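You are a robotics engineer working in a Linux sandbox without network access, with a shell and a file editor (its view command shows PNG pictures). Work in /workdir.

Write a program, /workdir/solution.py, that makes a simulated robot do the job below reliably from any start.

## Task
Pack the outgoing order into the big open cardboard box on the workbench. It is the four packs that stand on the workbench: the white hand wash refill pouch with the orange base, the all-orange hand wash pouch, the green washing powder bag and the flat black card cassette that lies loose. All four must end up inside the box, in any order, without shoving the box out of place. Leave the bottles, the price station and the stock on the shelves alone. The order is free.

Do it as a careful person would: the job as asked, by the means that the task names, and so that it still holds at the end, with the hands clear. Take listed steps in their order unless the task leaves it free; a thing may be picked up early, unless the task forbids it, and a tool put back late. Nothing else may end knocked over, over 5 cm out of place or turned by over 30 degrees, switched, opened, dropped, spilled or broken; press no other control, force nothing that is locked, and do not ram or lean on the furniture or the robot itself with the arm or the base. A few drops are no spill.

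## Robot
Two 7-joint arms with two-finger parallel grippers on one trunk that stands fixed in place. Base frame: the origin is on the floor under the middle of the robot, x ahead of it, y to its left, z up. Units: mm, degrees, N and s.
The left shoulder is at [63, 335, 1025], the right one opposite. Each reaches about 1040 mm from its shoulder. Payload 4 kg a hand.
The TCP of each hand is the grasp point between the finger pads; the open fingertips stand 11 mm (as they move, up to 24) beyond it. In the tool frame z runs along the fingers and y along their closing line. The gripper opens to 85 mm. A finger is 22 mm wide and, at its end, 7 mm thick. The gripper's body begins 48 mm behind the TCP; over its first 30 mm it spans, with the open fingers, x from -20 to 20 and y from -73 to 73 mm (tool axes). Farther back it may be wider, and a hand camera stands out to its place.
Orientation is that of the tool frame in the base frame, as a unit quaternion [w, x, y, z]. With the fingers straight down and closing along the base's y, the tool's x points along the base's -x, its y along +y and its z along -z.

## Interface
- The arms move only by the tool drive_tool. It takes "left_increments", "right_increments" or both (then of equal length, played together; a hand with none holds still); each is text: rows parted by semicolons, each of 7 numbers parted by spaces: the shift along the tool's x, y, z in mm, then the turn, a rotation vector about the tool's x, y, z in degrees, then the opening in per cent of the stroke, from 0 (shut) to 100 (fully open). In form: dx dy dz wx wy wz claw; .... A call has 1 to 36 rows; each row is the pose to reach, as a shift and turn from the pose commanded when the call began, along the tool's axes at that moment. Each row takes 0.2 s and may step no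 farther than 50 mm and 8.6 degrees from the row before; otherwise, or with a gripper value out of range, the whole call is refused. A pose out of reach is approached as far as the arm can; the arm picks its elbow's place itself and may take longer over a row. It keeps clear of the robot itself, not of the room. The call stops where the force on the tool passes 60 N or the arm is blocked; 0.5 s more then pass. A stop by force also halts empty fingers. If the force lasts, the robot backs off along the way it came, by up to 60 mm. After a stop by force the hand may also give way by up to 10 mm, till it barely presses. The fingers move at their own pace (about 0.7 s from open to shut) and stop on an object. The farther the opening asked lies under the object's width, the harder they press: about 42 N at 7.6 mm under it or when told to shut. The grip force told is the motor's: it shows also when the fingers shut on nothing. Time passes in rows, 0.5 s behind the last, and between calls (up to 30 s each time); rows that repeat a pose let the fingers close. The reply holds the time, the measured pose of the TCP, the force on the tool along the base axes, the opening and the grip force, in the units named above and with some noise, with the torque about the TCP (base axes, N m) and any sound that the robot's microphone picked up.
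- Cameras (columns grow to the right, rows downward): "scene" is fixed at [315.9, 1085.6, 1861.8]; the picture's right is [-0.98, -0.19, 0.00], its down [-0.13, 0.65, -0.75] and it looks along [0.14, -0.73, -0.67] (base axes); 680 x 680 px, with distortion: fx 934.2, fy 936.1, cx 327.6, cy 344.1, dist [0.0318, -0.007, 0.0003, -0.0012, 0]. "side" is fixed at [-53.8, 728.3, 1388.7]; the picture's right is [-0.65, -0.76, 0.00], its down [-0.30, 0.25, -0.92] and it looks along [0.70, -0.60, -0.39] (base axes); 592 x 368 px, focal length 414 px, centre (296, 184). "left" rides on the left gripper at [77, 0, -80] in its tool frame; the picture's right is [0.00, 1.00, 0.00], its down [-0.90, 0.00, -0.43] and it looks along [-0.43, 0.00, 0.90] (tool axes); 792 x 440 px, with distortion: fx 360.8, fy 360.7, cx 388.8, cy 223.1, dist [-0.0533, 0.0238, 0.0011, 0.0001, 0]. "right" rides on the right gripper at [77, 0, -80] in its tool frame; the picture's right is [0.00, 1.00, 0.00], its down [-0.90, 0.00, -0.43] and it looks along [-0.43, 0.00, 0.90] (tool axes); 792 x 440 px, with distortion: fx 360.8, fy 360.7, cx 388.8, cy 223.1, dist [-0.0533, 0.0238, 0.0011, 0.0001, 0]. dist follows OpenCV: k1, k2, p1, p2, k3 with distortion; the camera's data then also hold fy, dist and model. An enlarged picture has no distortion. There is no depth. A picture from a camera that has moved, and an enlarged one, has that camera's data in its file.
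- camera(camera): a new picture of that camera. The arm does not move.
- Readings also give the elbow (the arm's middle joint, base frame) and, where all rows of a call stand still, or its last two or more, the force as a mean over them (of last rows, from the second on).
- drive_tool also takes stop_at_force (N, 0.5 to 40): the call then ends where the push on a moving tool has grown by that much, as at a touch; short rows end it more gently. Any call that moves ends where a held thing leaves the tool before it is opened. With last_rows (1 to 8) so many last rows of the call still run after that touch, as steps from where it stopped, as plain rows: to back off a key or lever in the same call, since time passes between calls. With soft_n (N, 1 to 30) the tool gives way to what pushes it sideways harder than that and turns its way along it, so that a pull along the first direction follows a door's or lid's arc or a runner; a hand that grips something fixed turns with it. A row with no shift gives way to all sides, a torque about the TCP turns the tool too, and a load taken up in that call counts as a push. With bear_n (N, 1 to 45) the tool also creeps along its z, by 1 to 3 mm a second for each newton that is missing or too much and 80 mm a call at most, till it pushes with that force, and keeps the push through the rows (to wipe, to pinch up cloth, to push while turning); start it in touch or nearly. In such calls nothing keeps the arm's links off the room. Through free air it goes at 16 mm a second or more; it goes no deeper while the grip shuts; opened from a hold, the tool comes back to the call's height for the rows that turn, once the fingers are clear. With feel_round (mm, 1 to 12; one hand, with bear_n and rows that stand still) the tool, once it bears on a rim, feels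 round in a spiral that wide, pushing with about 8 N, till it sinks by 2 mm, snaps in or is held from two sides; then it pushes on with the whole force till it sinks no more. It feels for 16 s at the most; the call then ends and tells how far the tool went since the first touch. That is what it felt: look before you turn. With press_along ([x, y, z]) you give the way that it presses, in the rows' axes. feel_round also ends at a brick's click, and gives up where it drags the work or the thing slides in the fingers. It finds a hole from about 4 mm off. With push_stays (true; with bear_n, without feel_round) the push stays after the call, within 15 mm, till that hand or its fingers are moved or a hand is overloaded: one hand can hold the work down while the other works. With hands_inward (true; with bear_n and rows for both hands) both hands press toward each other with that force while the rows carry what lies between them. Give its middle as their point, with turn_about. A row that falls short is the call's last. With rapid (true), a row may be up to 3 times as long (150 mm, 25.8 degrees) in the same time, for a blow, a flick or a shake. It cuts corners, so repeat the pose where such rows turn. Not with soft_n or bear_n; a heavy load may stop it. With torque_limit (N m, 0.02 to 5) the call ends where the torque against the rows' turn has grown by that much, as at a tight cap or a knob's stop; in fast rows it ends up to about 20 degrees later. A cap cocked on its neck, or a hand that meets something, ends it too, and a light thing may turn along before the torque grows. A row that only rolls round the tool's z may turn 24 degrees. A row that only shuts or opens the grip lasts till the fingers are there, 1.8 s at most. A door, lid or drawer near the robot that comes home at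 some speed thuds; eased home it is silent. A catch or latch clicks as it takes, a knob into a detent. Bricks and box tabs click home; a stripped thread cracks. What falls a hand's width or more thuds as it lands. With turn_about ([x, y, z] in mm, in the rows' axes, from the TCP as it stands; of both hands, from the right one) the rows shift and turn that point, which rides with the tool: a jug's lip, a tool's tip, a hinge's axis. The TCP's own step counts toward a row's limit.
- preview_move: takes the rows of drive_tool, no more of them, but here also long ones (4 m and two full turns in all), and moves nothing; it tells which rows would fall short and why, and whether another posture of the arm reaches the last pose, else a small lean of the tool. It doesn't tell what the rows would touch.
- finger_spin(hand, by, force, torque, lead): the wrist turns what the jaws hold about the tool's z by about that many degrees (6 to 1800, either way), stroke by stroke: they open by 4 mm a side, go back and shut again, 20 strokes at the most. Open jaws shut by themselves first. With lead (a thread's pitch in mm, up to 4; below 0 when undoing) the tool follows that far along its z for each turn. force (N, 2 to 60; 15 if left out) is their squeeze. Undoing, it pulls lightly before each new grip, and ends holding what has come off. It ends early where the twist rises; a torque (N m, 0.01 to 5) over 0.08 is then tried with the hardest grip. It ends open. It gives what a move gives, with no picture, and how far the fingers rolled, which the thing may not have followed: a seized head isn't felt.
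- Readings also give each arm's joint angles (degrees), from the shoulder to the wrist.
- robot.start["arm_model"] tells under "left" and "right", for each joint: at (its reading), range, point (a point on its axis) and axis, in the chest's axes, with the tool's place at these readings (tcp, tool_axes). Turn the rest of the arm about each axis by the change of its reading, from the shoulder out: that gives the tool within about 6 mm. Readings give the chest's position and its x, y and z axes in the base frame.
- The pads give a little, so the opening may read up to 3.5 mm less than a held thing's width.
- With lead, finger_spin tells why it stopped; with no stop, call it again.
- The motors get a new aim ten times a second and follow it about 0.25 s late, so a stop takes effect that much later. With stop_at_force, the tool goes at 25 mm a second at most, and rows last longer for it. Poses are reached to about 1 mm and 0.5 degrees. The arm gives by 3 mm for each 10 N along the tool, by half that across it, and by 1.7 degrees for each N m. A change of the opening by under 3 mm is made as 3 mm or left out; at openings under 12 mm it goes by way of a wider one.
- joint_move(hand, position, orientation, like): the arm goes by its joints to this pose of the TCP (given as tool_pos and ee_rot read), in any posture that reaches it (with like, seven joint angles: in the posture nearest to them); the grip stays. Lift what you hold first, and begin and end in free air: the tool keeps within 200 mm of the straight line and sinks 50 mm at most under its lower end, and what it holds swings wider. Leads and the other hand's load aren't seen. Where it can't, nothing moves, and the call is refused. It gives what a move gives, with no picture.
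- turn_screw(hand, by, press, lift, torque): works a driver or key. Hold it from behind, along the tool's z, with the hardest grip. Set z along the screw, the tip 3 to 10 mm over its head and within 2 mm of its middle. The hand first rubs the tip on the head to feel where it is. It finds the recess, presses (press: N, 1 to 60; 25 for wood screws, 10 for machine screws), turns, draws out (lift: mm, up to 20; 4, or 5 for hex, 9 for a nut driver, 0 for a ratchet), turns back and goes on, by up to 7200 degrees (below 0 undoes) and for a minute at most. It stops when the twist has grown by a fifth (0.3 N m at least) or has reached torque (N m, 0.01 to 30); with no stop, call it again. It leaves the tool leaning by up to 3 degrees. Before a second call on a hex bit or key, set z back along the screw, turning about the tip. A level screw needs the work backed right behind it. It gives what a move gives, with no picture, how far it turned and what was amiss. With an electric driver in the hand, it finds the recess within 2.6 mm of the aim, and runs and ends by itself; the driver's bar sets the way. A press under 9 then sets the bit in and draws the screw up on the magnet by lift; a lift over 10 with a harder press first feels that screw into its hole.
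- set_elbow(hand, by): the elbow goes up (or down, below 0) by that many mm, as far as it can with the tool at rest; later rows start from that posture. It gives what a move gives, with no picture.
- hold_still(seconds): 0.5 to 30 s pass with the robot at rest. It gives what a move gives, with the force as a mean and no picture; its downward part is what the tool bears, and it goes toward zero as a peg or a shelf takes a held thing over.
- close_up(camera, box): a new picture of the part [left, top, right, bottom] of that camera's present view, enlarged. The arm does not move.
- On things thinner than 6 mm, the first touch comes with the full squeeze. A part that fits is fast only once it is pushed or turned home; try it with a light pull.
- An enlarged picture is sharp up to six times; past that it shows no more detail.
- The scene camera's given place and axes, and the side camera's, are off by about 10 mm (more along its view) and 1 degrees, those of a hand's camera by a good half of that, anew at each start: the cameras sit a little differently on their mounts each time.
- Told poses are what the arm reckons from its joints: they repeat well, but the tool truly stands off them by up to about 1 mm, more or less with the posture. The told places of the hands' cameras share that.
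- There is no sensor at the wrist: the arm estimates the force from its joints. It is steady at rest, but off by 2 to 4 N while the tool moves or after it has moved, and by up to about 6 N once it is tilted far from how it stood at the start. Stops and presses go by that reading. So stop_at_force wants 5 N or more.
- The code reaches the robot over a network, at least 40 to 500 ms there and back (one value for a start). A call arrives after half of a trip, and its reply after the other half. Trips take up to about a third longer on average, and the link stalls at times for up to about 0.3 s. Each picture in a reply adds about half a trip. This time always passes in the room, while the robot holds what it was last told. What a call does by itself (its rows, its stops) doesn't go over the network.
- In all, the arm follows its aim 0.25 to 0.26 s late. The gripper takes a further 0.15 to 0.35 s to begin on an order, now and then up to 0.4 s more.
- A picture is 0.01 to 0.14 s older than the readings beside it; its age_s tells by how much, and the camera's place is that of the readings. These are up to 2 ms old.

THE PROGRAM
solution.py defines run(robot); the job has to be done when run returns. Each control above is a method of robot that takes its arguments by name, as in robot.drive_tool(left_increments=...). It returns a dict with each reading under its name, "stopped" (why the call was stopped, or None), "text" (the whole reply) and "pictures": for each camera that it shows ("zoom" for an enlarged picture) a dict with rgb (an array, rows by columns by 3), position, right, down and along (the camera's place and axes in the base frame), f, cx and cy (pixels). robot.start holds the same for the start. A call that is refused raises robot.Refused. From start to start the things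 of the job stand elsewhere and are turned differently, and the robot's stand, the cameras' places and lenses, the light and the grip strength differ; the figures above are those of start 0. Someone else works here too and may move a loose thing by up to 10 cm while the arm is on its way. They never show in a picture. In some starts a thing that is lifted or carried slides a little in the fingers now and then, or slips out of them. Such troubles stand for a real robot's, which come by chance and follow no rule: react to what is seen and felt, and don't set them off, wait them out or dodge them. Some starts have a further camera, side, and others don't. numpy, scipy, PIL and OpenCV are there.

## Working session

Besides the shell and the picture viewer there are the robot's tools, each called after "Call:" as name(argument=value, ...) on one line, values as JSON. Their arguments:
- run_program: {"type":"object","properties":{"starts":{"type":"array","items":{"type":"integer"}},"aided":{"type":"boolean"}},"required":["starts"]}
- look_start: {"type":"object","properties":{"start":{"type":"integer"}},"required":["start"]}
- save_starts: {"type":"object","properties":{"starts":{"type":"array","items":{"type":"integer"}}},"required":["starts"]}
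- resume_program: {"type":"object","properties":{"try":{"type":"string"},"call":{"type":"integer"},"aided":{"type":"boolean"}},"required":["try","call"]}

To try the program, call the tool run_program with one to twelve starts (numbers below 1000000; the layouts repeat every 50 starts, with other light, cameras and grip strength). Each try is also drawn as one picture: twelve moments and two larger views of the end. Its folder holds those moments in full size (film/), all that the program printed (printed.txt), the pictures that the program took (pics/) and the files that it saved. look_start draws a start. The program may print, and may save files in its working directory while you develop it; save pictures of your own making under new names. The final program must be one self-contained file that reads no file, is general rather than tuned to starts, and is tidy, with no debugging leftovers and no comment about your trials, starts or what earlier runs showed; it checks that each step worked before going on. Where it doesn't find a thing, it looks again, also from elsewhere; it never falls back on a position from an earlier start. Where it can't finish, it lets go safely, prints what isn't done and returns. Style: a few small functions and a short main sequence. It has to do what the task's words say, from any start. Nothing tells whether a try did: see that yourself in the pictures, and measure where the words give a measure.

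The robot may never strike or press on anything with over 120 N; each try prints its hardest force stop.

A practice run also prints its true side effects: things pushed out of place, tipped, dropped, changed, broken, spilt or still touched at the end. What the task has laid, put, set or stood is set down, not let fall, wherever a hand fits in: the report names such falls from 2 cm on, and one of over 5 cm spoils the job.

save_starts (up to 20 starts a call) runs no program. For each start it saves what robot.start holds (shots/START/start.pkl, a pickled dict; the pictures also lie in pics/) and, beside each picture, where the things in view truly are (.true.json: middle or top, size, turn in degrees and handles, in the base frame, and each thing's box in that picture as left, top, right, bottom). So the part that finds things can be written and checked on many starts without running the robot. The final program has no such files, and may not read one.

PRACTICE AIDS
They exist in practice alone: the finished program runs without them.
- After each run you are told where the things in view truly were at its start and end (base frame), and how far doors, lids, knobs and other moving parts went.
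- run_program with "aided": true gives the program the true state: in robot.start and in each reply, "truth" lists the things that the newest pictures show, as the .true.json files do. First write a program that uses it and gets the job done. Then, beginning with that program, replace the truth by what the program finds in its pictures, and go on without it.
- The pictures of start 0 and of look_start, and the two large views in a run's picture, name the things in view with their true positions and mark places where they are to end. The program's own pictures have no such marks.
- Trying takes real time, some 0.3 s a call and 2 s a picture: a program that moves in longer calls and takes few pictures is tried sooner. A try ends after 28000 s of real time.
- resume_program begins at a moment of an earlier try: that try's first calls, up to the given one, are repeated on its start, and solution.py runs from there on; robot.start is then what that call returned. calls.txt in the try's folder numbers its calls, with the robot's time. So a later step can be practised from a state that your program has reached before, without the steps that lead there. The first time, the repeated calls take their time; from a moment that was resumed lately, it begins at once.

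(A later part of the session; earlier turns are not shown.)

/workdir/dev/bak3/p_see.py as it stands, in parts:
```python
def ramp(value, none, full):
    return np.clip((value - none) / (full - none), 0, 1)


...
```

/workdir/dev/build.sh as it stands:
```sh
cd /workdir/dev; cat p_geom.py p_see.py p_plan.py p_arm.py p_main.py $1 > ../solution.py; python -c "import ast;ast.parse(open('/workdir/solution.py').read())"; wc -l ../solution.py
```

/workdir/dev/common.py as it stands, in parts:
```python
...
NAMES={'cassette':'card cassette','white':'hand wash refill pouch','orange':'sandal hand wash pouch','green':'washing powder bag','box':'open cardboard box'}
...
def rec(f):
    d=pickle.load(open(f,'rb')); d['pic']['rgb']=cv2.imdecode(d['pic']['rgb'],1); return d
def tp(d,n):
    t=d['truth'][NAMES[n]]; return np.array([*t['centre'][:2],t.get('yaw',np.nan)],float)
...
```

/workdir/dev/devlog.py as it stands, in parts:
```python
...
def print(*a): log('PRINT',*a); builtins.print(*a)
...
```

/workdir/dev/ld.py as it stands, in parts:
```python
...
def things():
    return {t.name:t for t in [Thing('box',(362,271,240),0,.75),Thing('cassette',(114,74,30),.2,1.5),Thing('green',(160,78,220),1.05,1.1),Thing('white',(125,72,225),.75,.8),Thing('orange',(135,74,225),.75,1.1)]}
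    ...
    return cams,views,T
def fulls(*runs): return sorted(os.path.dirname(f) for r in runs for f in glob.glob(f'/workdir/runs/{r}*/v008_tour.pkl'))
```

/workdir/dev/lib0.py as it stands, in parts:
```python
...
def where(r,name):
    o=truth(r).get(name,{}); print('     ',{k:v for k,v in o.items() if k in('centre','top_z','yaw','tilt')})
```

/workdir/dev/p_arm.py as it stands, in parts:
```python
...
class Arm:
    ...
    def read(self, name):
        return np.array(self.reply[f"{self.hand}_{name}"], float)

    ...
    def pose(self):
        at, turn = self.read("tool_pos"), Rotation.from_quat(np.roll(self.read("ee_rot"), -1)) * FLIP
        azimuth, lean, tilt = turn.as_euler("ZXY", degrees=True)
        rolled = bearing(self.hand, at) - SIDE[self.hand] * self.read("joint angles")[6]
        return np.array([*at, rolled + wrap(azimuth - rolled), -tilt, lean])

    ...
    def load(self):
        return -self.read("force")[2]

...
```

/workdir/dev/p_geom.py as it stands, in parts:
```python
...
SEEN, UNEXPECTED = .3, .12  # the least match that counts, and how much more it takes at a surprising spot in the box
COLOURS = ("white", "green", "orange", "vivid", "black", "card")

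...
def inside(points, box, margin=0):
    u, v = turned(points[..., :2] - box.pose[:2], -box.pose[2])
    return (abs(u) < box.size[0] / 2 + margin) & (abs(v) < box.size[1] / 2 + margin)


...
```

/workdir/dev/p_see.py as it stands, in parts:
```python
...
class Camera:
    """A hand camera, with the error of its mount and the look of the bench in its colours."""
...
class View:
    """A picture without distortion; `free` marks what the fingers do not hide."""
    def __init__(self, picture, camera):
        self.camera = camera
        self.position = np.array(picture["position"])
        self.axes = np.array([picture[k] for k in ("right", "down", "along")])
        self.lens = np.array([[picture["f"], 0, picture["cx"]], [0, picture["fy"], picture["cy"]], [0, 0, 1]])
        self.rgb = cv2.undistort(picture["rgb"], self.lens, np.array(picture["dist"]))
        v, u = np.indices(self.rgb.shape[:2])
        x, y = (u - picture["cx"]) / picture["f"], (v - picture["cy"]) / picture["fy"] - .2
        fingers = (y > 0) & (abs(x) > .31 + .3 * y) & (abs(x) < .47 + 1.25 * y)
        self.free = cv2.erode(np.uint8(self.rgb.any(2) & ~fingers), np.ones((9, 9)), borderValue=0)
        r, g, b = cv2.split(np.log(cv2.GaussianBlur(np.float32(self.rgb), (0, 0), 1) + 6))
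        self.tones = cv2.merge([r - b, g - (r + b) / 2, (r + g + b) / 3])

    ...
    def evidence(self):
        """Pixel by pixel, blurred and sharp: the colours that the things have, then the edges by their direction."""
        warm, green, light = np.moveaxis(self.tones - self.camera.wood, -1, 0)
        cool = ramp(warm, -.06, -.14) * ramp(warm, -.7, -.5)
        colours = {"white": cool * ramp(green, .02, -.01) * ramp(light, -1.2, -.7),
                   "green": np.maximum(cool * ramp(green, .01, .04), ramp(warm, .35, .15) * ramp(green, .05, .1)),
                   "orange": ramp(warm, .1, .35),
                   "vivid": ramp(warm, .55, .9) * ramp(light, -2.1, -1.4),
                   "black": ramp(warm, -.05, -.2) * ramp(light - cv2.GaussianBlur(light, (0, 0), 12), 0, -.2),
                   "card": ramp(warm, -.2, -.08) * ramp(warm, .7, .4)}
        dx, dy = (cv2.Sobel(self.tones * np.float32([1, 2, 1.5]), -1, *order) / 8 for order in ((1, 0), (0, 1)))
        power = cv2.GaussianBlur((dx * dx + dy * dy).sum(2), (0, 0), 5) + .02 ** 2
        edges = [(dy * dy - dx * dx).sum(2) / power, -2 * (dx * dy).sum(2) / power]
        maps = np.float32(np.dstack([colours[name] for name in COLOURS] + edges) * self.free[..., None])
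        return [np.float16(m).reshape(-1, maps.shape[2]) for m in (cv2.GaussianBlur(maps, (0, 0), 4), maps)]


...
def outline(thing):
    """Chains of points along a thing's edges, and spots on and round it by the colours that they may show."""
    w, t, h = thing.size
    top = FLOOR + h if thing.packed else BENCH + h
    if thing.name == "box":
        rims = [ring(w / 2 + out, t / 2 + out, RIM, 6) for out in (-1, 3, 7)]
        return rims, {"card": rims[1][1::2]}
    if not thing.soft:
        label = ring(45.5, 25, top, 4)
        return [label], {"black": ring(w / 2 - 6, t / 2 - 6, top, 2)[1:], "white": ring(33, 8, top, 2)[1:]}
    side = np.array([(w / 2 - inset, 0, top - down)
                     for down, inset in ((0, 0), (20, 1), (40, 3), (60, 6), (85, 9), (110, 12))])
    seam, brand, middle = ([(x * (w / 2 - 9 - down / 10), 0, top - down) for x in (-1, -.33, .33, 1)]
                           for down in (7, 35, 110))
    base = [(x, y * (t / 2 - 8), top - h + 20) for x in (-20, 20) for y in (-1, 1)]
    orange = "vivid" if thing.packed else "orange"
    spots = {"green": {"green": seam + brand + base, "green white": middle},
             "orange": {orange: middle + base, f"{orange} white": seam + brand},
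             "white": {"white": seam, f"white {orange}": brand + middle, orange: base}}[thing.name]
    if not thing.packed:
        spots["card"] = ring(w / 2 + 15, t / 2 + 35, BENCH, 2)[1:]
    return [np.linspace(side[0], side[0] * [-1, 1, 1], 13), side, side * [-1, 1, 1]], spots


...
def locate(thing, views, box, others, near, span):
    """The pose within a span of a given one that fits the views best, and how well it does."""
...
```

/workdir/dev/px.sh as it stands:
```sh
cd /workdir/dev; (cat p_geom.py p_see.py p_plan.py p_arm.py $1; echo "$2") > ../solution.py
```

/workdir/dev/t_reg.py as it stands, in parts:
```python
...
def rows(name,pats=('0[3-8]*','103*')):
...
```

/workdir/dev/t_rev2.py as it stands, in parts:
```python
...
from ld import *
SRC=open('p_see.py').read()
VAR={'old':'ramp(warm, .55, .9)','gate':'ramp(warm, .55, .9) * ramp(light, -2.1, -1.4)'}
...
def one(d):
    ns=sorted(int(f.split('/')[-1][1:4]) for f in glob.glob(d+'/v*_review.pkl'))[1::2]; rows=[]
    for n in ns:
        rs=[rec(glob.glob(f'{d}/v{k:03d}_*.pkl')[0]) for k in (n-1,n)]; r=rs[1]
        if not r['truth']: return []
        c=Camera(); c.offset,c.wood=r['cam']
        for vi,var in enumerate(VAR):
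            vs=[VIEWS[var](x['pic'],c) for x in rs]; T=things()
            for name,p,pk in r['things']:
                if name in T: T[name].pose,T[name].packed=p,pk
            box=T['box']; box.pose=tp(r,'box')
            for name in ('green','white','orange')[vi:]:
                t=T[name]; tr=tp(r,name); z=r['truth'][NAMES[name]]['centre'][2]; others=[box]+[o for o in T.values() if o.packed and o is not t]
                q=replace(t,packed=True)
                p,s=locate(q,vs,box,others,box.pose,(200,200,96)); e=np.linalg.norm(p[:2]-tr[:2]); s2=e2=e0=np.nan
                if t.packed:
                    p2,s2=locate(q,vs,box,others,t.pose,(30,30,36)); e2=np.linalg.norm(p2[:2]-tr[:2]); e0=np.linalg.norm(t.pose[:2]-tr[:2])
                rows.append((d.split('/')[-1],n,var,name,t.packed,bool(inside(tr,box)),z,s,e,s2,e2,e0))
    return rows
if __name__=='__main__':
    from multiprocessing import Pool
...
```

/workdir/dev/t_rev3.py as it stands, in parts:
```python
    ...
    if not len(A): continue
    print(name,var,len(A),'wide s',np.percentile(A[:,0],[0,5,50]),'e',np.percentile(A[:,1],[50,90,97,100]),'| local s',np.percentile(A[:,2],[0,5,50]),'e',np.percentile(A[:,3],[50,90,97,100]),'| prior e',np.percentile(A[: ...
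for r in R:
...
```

View /workdir/runs/117_start667/film.png

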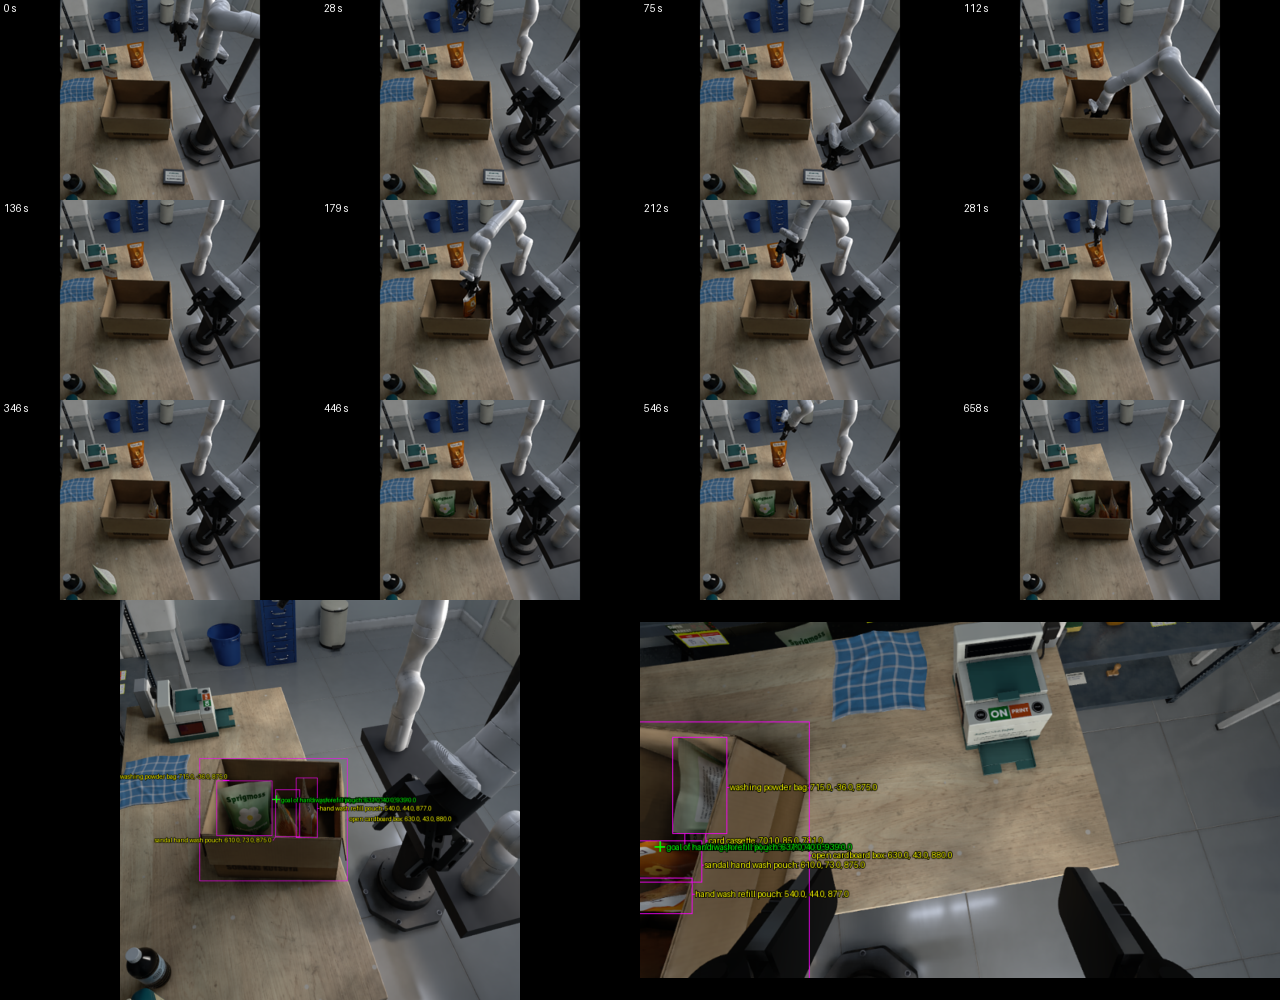

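View /workdir/runs/117_start673/film.png

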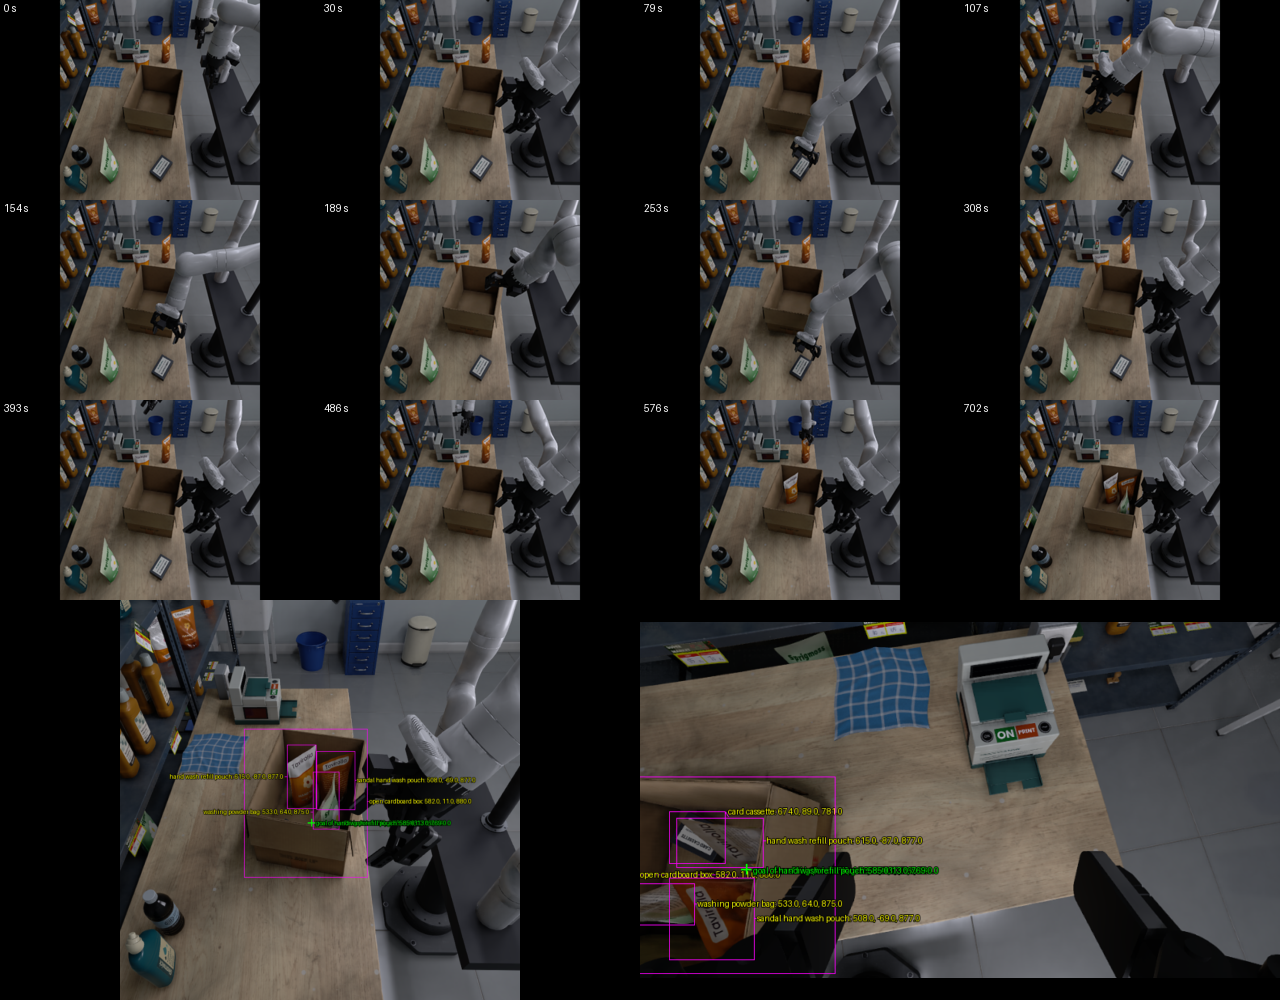

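```bash
cd /workdir/runs; python - <<'E'
import glob,re,itertools
for d in ['116_start660','116_start661','116_start665','116_start666','117_start667','117_start670','117_start672','117_start673','111_start519','114_start544']:
    L=[l.split() for l in open(d+'/calls.txt')]
    s=''.join(l[3][0] for l in L); 
    s=s.replace('jc','V'); s=s.replace('dh','H')
    s=re.sub(r'j?VVVVjVVVV',' TOUR ',s)
    s=re.sub(r'(d{3,}|H{2,})',lambda m:f'{m[0][0]}{len(m[0])}',s)
    print(d,s,'\n')
E
ls 117_start667/pics | head -5;  ls 117_start667/pics | wc -l
```

```text
116_start660  TOUR jVVjddcdcd12VVjVVjdcd8H5d3VVVVjdcd7H5d3VVjVVjdcd8H5d3VVj 

116_start661  TOUR jVVjddcdcd3VVddVVjddcdcd12VVjVVjdcd7H5d3VVVVjdcd7H5d3VVjVVjdcd8H5d3VVj 

116_start665  TOUR jVVjddcdcd12VVjVVjdcd7H5d3VVVVjdcd7Hd5H5d3VVjVVjdcd8H5d3VVj 

116_start666  TOUR jVVjddcdcd6 TOUR jVVjddcdcd12VVjVVjdcd7H5d3VVVVjdcd7H5d3VVjVVjdcd7H5d3VVj 

117_start667  TOUR jVVjddcdcd12VVjVVjdcd8H5d3VVVVVVjdcd12H3d5H5d3jVVjdcd7H5d3VVVVjVVjdcd10H5d3VVddVVjdcd8H5d3VVVVj 

117_start670  TOUR jVVjddcdcd6 TOUR jVVjddcdcd13VVjVVjdcd7H5d3VVVVjdcd7H5d3VVjVVjdcd6 TOUR jVVjdcd6 TOUR jVVjdcd8H5d3VVj 

117_start672  TOUR jVVjddcdcd6 TOUR jVVjddcdcd12VVjVVjdcd8H5d3VVVVjdcd8H5d3VVjVVjdcd7H5d3VVj 

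117_start673  TOUR jVVjddcdcd6 TOUR jVVjddcdcd6 TOUR jVVjddcdcd6 TOUR jVVjddcdcd6 TOUR jVVjddcdcd12VVjVVjdcd8H5d3VVVVjdcd7H5d3VVjVVjdcd8H5d3VVj 

111_start519  TOUR jVVjddcdcd7 TOUR jVVjddcdcd6 TOUR jVVjddcdcd6 TOUR jVVjddcdcd6 TOUR jVVjddcdcd6 TOUR jVVjddcdcd12VVjVVjdcd8H5d3VVVVjdcd7H5d3VVjVVjdcd8H5d3VVj 

114_start544  TOUR jVVjddcdcd3VVddVVjddcdcd12VVjVVjdcd8H5d3VVVVjdcd8H5d3VVjVVjdcd7H5d3VVj 

000_left.json
000_left.png
000_right.json
000_right.png
000_scene.json
94
```

```bash
cd /workdir/dev; cp ../solution.py final_116.py; sh build.sh devlog.py
```

```text
1006 ../solution.py
```

Call:
run_program(starts=[667,670], aided=true)

```text
start 667: the program ran to its end; ended at 411 s after 159 calls; force stops 0; side effects: none; picture: runs/118_start667/film.png
truly, at the start (base frame, mm): card cassette middle [528.0, 446.0, 775.0], turned -17.0 degrees; open cardboard box middle [630.0, 43.0, 880.0], turned 164.0 degrees; sandal hand wash pouch middle [546.0, -514.0, 872.0], turned -175.0 degrees; washing powder bag middle [872.0, 393.0, 870.0], turned 124.0 degrees; hand wash refill pouch middle [771.0, -278.0, 872.0], turned 142.0 degrees
truly, at the end (base frame, mm): card cassette middle [680.0, 88.0, 781.0], turned 7.0 degrees; open cardboard box middle [630.0, 43.0, 880.0], turned 164.0 degrees; sandal hand wash pouch middle [540.0, 113.0, 878.0]; washing powder bag middle [688.0, -45.0, 875.0]; hand wash refill pouch middle [559.0, 24.0, 877.0]
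truly, parts that move: price station power key slides from 0 (shut) to 2 (open) mm: -0 at the start, -0 to -0 on the way, -0 at the end; price station lid turns from 0 (shut) to 92 (open) degrees: -0 at the start, -0 to -0 on the way, -0 at the end; price station print key slides from 0 (shut) to 2 (open) mm: -0 at the start, -0 to -0 on the way, -0 at the end

start 670: the program ran to its end; ended at 361 s after 141 calls; force stops 0; side effects: none; picture: runs/118_start670/film.png
truly, at the start (base frame, mm): card cassette middle [786.0, 282.0, 775.0], turned 179.0 degrees; open cardboard box middle [653.0, -109.0, 880.0], turned 81.0 degrees; sandal hand wash pouch middle [763.0, -459.0, 872.0], turned 77.0 degrees; washing powder bag middle [735.0, 421.0, 870.0], turned 160.0 degrees; hand wash refill pouch middle [583.0, -519.0, 872.0], turned 0.0 degrees
truly, at the end (base frame, mm): card cassette middle [720.0, -27.0, 781.0], turned -169.0 degrees; open cardboard box middle [653.0, -108.0, 880.0], turned 81.0 degrees; sandal hand wash pouch middle [695.0, -199.0, 877.0]; washing powder bag middle [608.0, -98.0, 875.0]; hand wash refill pouch middle [566.0, -227.0, 877.0]
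truly, parts that move: price station power key slides from 0 (shut) to 2 (open) mm: -0 at the start, -0 to -0 on the way, -0 at the end; price station lid turns from 0 (shut) to 92 (open) degrees: -0 at the start, -0 to -0 on the way, -0 at the end; price station print key slides from 0 (shut) to 2 (open) mm: -0 at the start, -0 to -0 on the way, -0 at the end
```

```bash
cd /workdir/runs/117_start667; awk '{printf "%s:%s%s ", $1, $2, substr($4,1,1)}' calls.txt | cut -c1-3200 | fold -w 200 | tail -n +3; ls pics/*.png | sed 's/pics\///' | tr '\n' ' '; cd /workdir/dev; python sm.py 118
```

```text
136.2j 46:139.5j 47:139.9c 48:143.7j 49:144.0c 50:149.9j 51:158.7d 52:159.0c 53:164.2d 54:167.7d 55:171.3d 56:175.3d 57:179.0d 58:181.8d 59:183.3d 60:186.3d 61:188.7d 62:190.2h 63:192.0d 64:193.4h 65:
195.0d 66:196.4h 67:198.1d 68:199.5h 69:201.1d 70:202.6h 71:205.0d 72:206.0d 73:207.6d 74:209.6j 75:210.0c 76:212.1j 77:212.4c 78:216.2j 79:216.5c 80:218.7j 81:219.0c 82:224.6j 83:225.0c 84:228.7j 85:
229.0c 86:232.2j 87:240.8d 88:241.1c 89:246.1d 90:248.9d 91:252.9d 92:258.6d 93:261.5d 94:263.7d 95:265.4d 96:271.0d 97:281.2d 98:283.4d 99:285.0d 100:287.3d 101:288.9d 102:290.3h 103:292.3d 104:293.9
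h 105:295.5d 106:296.9h 107:299.8d 108:301.8d 109:303.6d 110:305.3d 111:306.7d 112:308.3d 113:309.8h 114:311.4d 115:312.8h 116:314.5d 117:315.9h 118:317.5d 119:318.9h 120:320.6d 121:321.9h 122:324.2d 
123:325.2d 124:326.7d 125:345.8j 126:349.3j 127:349.7c 128:353.1j 129:353.4c 130:359.8j 131:369.1d 132:369.4c 133:374.6d 134:376.4d 135:380.1d 136:384.3d 137:395.5d 138:398.0d 139:400.8d 140:402.6d 14
1:404.1h 142:405.9d 143:407.3h 144:408.9d 145:410.3h 146:412.1d 147:413.6h 148:415.2d 149:416.6h 150:418.8d 151:419.8d 152:421.4d 153:424.0j 154:424.4c 155:426.4j 156:426.8c 157:430.6j 158:430.9c 159:
433.4j 160:433.7c 161:446.5j 162:449.8j 163:450.1c 164:453.7j 165:454.1c 166:458.1j 167:466.7d 168:467.0c 169:471.9d 170:474.7d 171:477.9d 172:483.3d 173:486.9d 174:488.7d 175:494.9d 176:505.4d 177:50
7.9d 178:510.1d 179:512.4d 180:513.9h 181:515.6d 182:517.1h 183:518.7d 184:520.1h 185:521.8d 186:523.2h 187:524.9d 188:526.4h 189:528.6d 190:529.6d 191:531.2d 192:546.1j 193:546.5c 194:550.2j 195:550.
5c 196:552.8d 197:554.5d 198:567.8j 199:568.2c 200:571.9j 201:572.2c 202:575.3j 203:584.1d 204:584.5c 205:589.4d 206:592.0d 207:595.2d 208:601.2d 209:611.5d 210:613.6d 211:615.5d 212:618.3d 213:620.0d
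 214:621.5h 215:623.4d 216:624.8h 217:626.4d 218:627.9h 219:629.5d 220:631.0h 221:632.6d 222:634.0h 223:636.5d 224:637.5d 225:639.1d 226:643.1j 227:643.4c 228:645.6j 229:645.9c 230:650.2j 231:650.5c 2
32:652.7j 233:653.0c 234:658.0j 
000_left.png 000_right.png 000_scene.png 000_side.png 002_left.png 005_left.png 007_left.png 010_left.png 014_right.png 017_right.png 019_right.png 022_right.png 026_left.png 028_left.png 034_left.png 037_left.png 055_left.png 057_left.png 061_right.png 064_right.png 068_right.png 095_right.png 098_right.png 100_right.png 102_right.png 105_right.png 107_right.png 111_right.png 155_left.png 157_left.png 161_left.png 185_left.png 187_left.png 189_left.png 191_left.png 195_right.png 197_right.png 200_right.png 228_right.png 230_right.png 234_right.png 236_right.png 240_right.png 264_right.png 267_right.png 269_right.png 271_right.png 118_start667 T C1.8 c1.8 c0.1!v12[-33.0, -85.0, 16.0] TAKE cassette✗ C1.8 TAKE cassette✗ C1.8 c1.7 c1.3 ✓ W0.9 w0.8 ✓ O1.1 o0.8 ✓ G1.1 g1.2 ✓ sw14 w:0.4/36,0.4/36,0.4/34,0.4/34,0.4/34,0.4/34
118_start670 T S:white0.44[-4.0, -4.0, -3.0] C1.8 c1.6 c1.1 ✓ O1.2 o1.0 ✓ W0.8 w0.8 ✓ G1.3 g1.1!v27[8.0, 0.0, -0.0] ✓ sw14 
```

```bash
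cd /workdir/runs/117_start667/pics; python - <<'E'
import cv2,numpy as np
ims=[cv2.imread(f)[:,130:670] for f in ('095_right.png','100_right.png','185_left.png','189_left.png','264_right.png','269_right.png')]
cv2.imwrite('/workdir/dev/out/a.png',np.vstack([np.hstack(ims[:3]),np.hstack(ims[3:])]))
E
cd /workdir/dev; grep -E "box=|TAKE|CARRY|PLAN|WAY| IN " ../runs/118_start667/log.txt | sed -E 's/ j=\[[^]]*\]//; s/ err=\[[^]]*\]//; s/ box=.*\]-?[0-9.]+//; s/ sw=\S+//' | cut -c1-150 | sed -n '18,50p'
```

```text
PLAN 1.9 0s ['white', 'orange', 'green'] [  3.  15.  16.   6.  37.   6. -78. -44.  -0.  -0.   2.  -4.  11.  -2.]
WAY [ 771 -281  940  -41   15   11] [ 535   10 1211   36   13    0] [544  17 945  36  15   0] [544  17 945  36  15   0] gf 27.8
TAKE white -> True
    carry t=208 r [ 730.  -285.2 1212.8  -40.6   19.1   15.4] F=[ 3.2  0.3 -8.5] w=1.9 ext=-63:76 uvz=[ 10   6 -72] 
    carry t=213 r [ 535.5   10.5 1209.7   35.6   12.9   -0. ] F=[-0.3  1.9 -6.7] w=3.6 ext=-60:59 uvz=[  3   1 -77] 
    lower t=216 r [544.1  16.2 984.5  36.   14.7  -0.2] F=[ 0.5  1.3 -5.4] w=3.6 ext=-59:60 uvz=[  7   1 -78] 
    lower t=219 r [544.4  16.3 955.1  36.1  14.7  -0.1] F=[ 0.2  0.6 -1.3] w=3.1 ext=-59:70 uvz=[  9   1 -76] STOP row 7 (right hand): the force on th
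    let_go t=222 r [544.3  16.5 954.4  36.2  14.9  -0.2] F=[0.6 2.6 2.4] w=54.8 ext=-42:80 uvz=[ 18  -4 -77] 
    let_go t=223 r [543.6  17.  969.2  35.9  14.4   0. ] F=[ 0.   1.8 -0.4] w=54.8 ext=-45:78 uvz=[ 17  -3 -92] 
    let_go t=226 r [543.5  16.7 985.4  35.9  14.4   0. ] F=[ 0.4  1.3 -1.1] w=54.8 ext=-44:78 uvz=[  17   -3 -108] 
    let_go t=229 r [ 543.2   16.1 1000.4   35.9   14.4    0. ] F=[ 2.2  1.6 -0.4] w=54.8 ext=-44:78 uvz=[  17   -3 -123] 
    let_go t=232 r [ 542.2   16.1 1014.6   35.9   14.4    0. ] F=[-0.2  2.  -1.1] w=54.8 ext=-43:79 uvz=[  18   -3 -138] 
    let_go t=236 r [ 541.5   15.5 1031.1   35.9   14.5    0. ] F=[-0.4  2.2 -1. ] w=54.8 ext=-42:80 uvz=[  19   -3 -154] 
    let_go t=239 r [ 534.3   10.4 1211.1   36.    12.5   -0.1] F=[2.2 0.5 2.1] w=54.8 ext=-33:89 uvz=[  28   -4 -334] 
CARRY white -> True
  loc v25 white IN n=2 [532.1   0.7  19.2] s=0.40 was [543.5  16.7  35.9] err [-33.  -13.2   nan] z877
  loc v25 white IN n=2 [532.1   0.7  19.1] s=0.40 was [543.5  16.7  35.9] err [-33.  -13.2   nan] z877
  loc v25 cassette IN n=2 [680.7  90.5   7. ] s=1.66 was [680.6  87.6   7.8] err [ 1.   2.4 -0. ] z781
  loc v25 cassette IN n=2 [681.2  90.    7.9] s=1.67 was [680.6  87.6   7.8] err [1.5 1.8 0.9] z781
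PLAN 2.0 0s ['orange', 'green'] [ 11.  13.  -4.   5.  -0.  -3. -99.  45.  -6.  -5.  15.  -3.  33.  10.]
WAY [ 547 -514  939    3   13    2] [ 524   89 1212   37   18    2] [548 111 947  37   8   1] [548 111 947  37   8   1] gf 26.2
TAKE orange -> True
    carry t=281 r [ 545.1 -515.9 1210.8    3.3   10.5    2.9] F=[ 2.1  0.  -6.5] w=2.4 ext=-66:64 uvz=[  1   1 -68] 
    carry t=288 r [ 523.5   89.  1214.5   37.1   17.9    2.6] F=[ 0.2  1.4 -8.4] w=2.9 ext=-71:75 uvz=[  6  -2 -68] 
    lower t=291 r [547.9 110.5 987.   36.8   7.9   1.6] F=[ 1.1  1.  -7.6] w=2.4 ext=-65:65 uvz=[  0   0 -69] 
    lower t=294 r [548.3 110.4 947.5  36.8   7.9   1.5] F=[-0.2  0.2 -2.4] w=1.6 ext=-65:63 uvz=[ -3   2 -68] STOP row 8 (right hand): the force on th
    let_go t=296 r [548.2 110.4 947.3  36.8   7.8   1.2] F=[ 2.3  1.8 -1.3] w=54.8 ext=-72:61 uvz=[ -5   7 -69] 
    let_go t=298 r [548.3 110.8 961.8  36.8   7.5   1.6] F=[-0.7  2.4  0. ] w=54.8 ext=-71:62 uvz=[ -5   7 -84] 
    let_go t=301 r [547.6 111.1 977.9  36.8   8.1   1.5] F=[ 0.8  0.4 -1.3] w=54.8 ext=-71:62 uvz=[  -5    6 -100] 
    let_go t=304 r [548.  110.3 992.1  37.2   8.1   1.5] F=[1.2 2.3 0.2] w=54.8 ext=-71:62 uvz=[  -5    7 -114] 
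    let_go t=308 r [ 545.5  109.5 1006.9   36.7    8.2    1.5] F=[ 1.5 -1.5  0. ] w=54.8 ext=-69:64 uvz=[  -2    6 -129] 
    let_go t=311 r [ 544.6  107.2 1022.8   36.7    9.2    1.5] F=[-0.9  0.7 -0.9] w=55.2 ext=-66:66 uvz=[   0    7 -145] 
    let_go t=315 r [ 523.6   87.2 1212.3   37.1   18.2    2.5] F=[1.4 1.5 0. ] w=55.2 ext=-38:95 uvz=[  29   11 -334] 
```

View /workdir/dev/out/a.png

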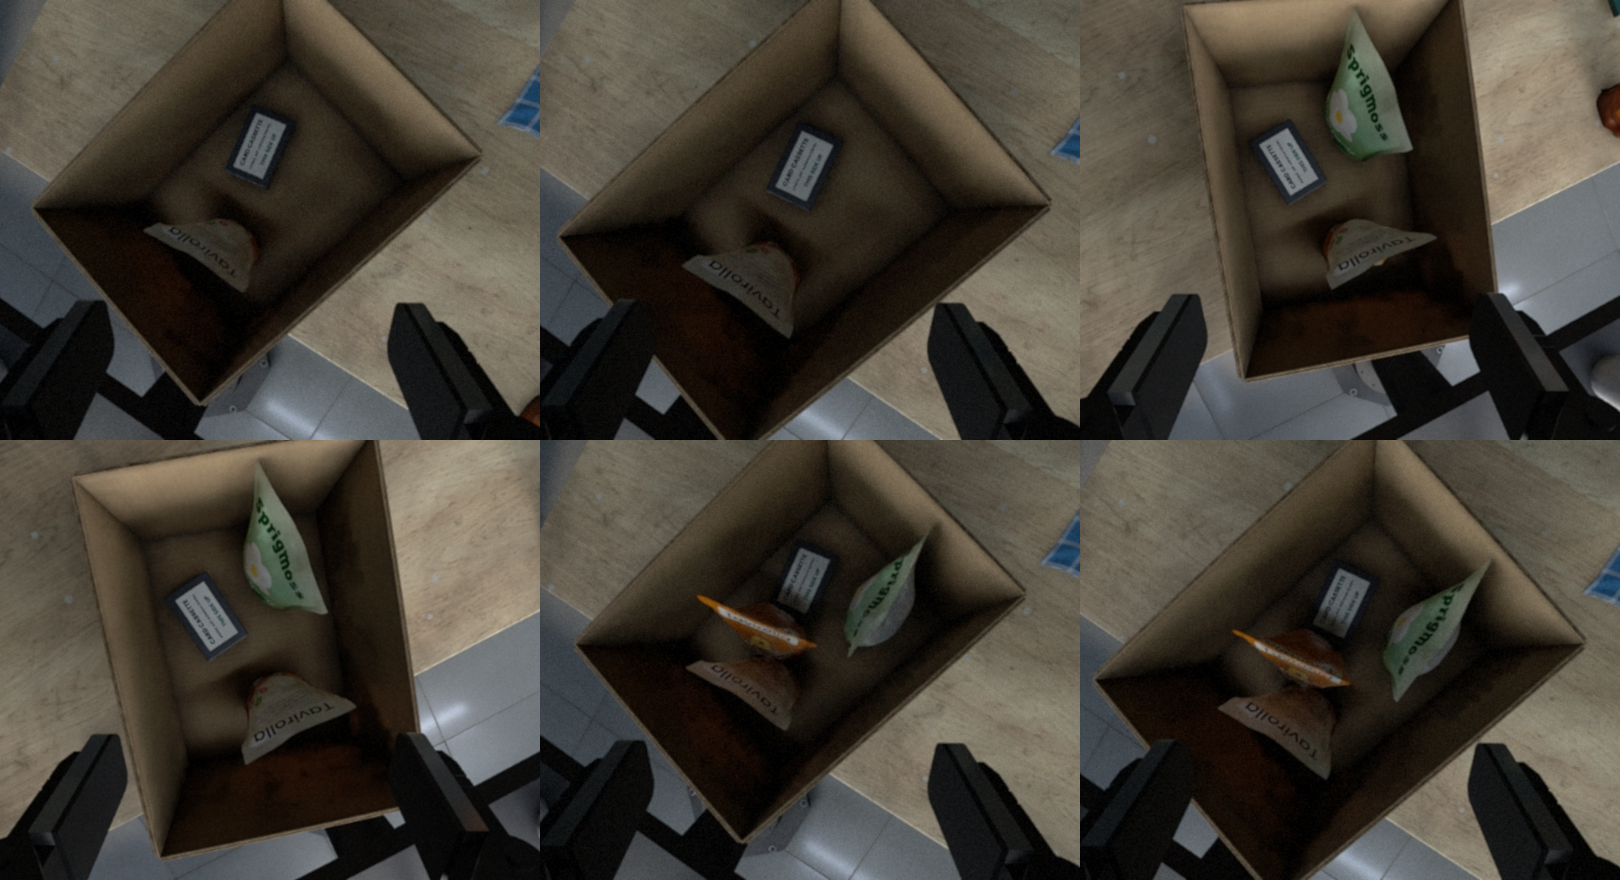

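```bash
cd /workdir/dev; export OMP_NUM_THREADS=1; cat > t_pale.py <<'E'
import ld
from ld import *
SRC=open('p_see.py').read()
B='cv2.GaussianBlur'
VAR={'base':None,
 'a':f'ramp(warm - {B}(warm, (0, 0), 20), -.02, -.12)',
 'b':f'.6 * ramp(warm - {B}(warm, (0, 0), 20), -.02, -.12)',
 'c':f'.6 * ramp(warm - {B}(warm, (0, 0), 30), 0, -.1) * ramp(light - {B}(light, (0, 0), 30), -.3, -.05)',
 'd':f'.6 * ramp(warm + .3 * (light + .8), 0.05, -.1)'}
if os.environ.get('V'): VAR={k:v for k,v in zip('efghijk',os.environ['V'].split(';'))}
NS={}
for k,v in VAR.items():
    ns=dict(ld.__dict__); s=SRC
    if v:
        ns['COLOURS']=COLOURS+('pale',)
        s=s.replace('        dx, dy = (cv2.Sobel',f'        colours["pale"] = np.maximum(colours["white"], {v})\n        dx, dy = (cv2.Sobel')
        s=s.replace('"white": {"white": seam, f"white {orange}": brand + middle, orange: base}}','"white": {"pale": seam, f"pale {orange}": brand + middle, orange: base}}')
    exec(s,ns); NS[k]=ns
def one(d):
    ns=sorted(int(f.split('/')[-1][1:4]) for f in glob.glob(d+'/v*_review.pkl'))[1::2]; rows=[]
    for n in ns:
        rs=[rec(glob.glob(f'{d}/v{k:03d}_*.pkl')[0]) for k in (n-1,n)]; r=rs[1]
        if not r['truth']: return []
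        c=Camera(); c.offset,c.wood=r['cam']
        for var,N in NS.items():
            vs=[N['View'](x['pic'],c) for x in rs]; T=things()
            for name,p,pk in r['things']:
                if name in T: T[name].pose,T[name].packed=p,pk
            box=T['box']; box.pose=tp(r,'box'); name='white'
            t=T[name]; tr=tp(r,name); z=r['truth'][NAMES[name]]['centre'][2]; others=[box]+[o for o in T.values() if o.packed and o is not t]
            q=replace(t,packed=True)
            p,s=N['locate'](q,vs,box,others,box.pose,(200,200,96)); e=np.linalg.norm(p[:2]-tr[:2]); s2=e2=e0=np.nan
            if t.packed:
                p2,s2=N['locate'](q,vs,box,others,t.pose,(35,35,36)); e2=np.linalg.norm(p2[:2]-tr[:2]); e0=np.linalg.norm(t.pose[:2]-tr[:2])
            rows.append((d.split('/')[-1],n,var,name,t.packed,bool(inside(tr,box)),z,s,e,s2,e2,e0))
    return rows
if __name__=='__main__':
    from multiprocessing import Pool
    D=sorted(g for r in sys.argv[1:] for g in glob.glob(f'/workdir/runs/{r}*'))
    with Pool(2) as P: R=sum(P.map(one,D,1),[])
    pickle.dump(R,open('out/pale.pkl','wb')); np.set_printoptions(precision=2,suppress=True,linewidth=200)
    for var in VAR:
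        A=np.array([r[7:] for r in R if r[2]==var and r[4] and r[6]>870]); Bb=np.array([r[7] for r in R if r[2]==var and not r[5]])
        print(var,len(A),'wide e',np.percentile(A[:,1],[50,90,97,100]),'| local s',np.percentile(A[:,2],[0,5,10,50]),'e',np.percentile(A[:,3],[50,90,97,100]),'mean',A[:,3].mean().round(1),'| absent',len(Bb),np.percentile(Bb,[50,90,100]))
E
time python t_pale.py 110 111 112 113 114 115 118
```

```text
base 139 wide e [ 4.93 14.14 34.38 52.08] | local s [0.23 0.27 0.3  0.53] e [ 4.87 13.99 32.83 40.46] mean 7.1 | absent 47 [0.08 0.15 0.19]
a 139 wide e [  4.96  14.93  46.8  236.78] | local s [0.38 0.43 0.46 0.6 ] e [ 4.98 14.72 34.44 54.06] mean 7.7 | absent 47 [0.22 0.3  0.43]
b 139 wide e [  4.61  14.59  34.49 236.79] | local s [0.33 0.37 0.41 0.55] e [ 4.62 13.68 25.16 36.19] mean 6.6 | absent 47 [0.16 0.23 0.3 ]
c 139 wide e [  4.62  12.1   19.96 227.99] | local s [0.33 0.37 0.42 0.55] e [ 4.66 12.54 19.91 35.49] mean 6.4 | absent 47 [0.12 0.19 0.31]
d 139 wide e [ 4.62 15.18 34.23 59.56] | local s [0.33 0.37 0.39 0.53] e [ 4.9  14.73 29.55 34.34] mean 7.5 | absent 47 [0.18 0.23 0.27]
real	5m15.463s
user	10m10.542s
sys	0m3.650s
```

```bash
cd /workdir/dev; export OMP_NUM_THREADS=1; python - <<'E'
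import pickle,numpy as np
R=pickle.load(open('out/pale.pkl','rb'))
for var in('base','c'):
    A=np.array([r[7:] for r in R if r[2]==var and r[4]]); wide=A[:,0]-.12>A[:,2]; s=np.where(wide,A[:,0]-.12,A[:,2]); e=np.where(s>.3,np.where(wide,A[:,1],A[:,3]),A[:,4])
    print(var,'wide wins',wide.sum(),'unseen',(s<=.3).sum(),'err',np.percentile(e,[50,90,97,100]).round(1),'max lead of wide',(A[:,0]-A[:,2]).max().round(2))
s=open('p_see.py').read()
s=s.replace('''        cool = ramp(warm, -.06, -.14) * ramp(warm, -.7, -.5)
        colours = {"white": cool * ramp(green, .02, -.01) * ramp(light, -1.2, -.7),
''','''        warmer, _, lighter = np.moveaxis(self.tones - cv2.GaussianBlur(self.tones, (0, 0), 30), -1, 0)
        cool = ramp(warm, -.06, -.14) * ramp(warm, -.7, -.5)
        white = cool * ramp(green, .02, -.01) * ramp(light, -1.2, -.7)
        colours = {"white": white,
                   "pale": np.maximum(white, .6 * ramp(warmer, 0, -.1) * ramp(lighter, -.3, -.05)),
''')
s=s.replace('''    orange = "vivid" if thing.packed else "orange"
''','''    orange, white = ("vivid", "pale") if thing.packed else ("orange", "white")  # the box tints all in it brown
''')
s=s.replace('"white": {"white": seam, f"white {orange}": brand + middle, orange: base}}','"white": {white: seam, f"{white} {orange}": brand + middle, orange: base}}')
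open('p_see.py','w').write(s)
s=open('p_geom.py').read()
s=s.replace('COLOURS = ("white", "green"','COLOURS = ("white", "pale", "green"')
open('p_geom.py','w').write(s)
E
diff bak9/p_see.py p_see.py; cat > t_667.py <<'E'
from ld import *
r=rec(sorted(glob.glob('/workdir/runs/118_start667/v*_review.pkl'))[3]); print(r['hand']); c=Camera(); c.offset,c.wood=r['cam']
def V(n):
    f='/workdir/runs/117_start667/pics/'+n; j=json.load(open(f+'.json')); j['rgb']=cv2.imread(f+'.png')[...,::-1].copy(); return View(j,c)
T=things(); box=T['box']; box.pose=np.array([630,43,164.]); q=replace(T['white'],packed=True)
for pair in(('095_right','098_right'),('100_right','102_right')):
    vs=[V(n) for n in pair]
    print(locate(q,vs,box,[box],box.pose,(200,200,96)),locate(q,vs,box,[box],np.array([544,17,36.]),(35,35,36)))
E
python t_667.py
```

```text
base wide wins 0 unseen 15 err [ 4.6 14.6 20.1 35.5] max lead of wide 0.03
c wide wins 0 unseen 0 err [ 4.7 12.5 19.9 35.5] max lead of wide 0.04
55a56
>         warmer, _, lighter = np.moveaxis(self.tones - cv2.GaussianBlur(self.tones, (0, 0), 30), -1, 0)
57c58,60
<         colours = {"white": cool * ramp(green, .02, -.01) * ramp(light, -1.2, -.7),
---
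>         white = cool * ramp(green, .02, -.01) * ramp(light, -1.2, -.7)
>         colours = {"white": white,
>                    "pale": np.maximum(white, .6 * ramp(warmer, 0, -.1) * ramp(lighter, -.3, -.05)),
142c145
<     orange = "vivid" if thing.packed else "orange"
---
>     orange, white = ("vivid", "pale") if thing.packed else ("orange", "white")  # the box tints all in it brown
145c148
<              "white": {"white": seam, f"white {orange}": brand + middle, orange: base}}[thing.name]
---
>              "white": {white: seam, f"{white} {orange}": brand + middle, orange: base}}[thing.name]
right
(array([540.85,  41.46,  84.25]), np.float64(0.2998135167704405)) (array([533.51,  32.21,  71.43]), np.float64(0.18936140272845461))
(array([541.78,  40.61,  84.05]), np.float64(0.5156030782684783)) (array([530.08,  37.76,  67.41]), np.float64(0.25914482776098974))
```

```bash
cd /workdir/dev; sh build.sh devlog.py; awk 'length>120' p_see.py p_geom.py
```

```text
1009 ../solution.py
```

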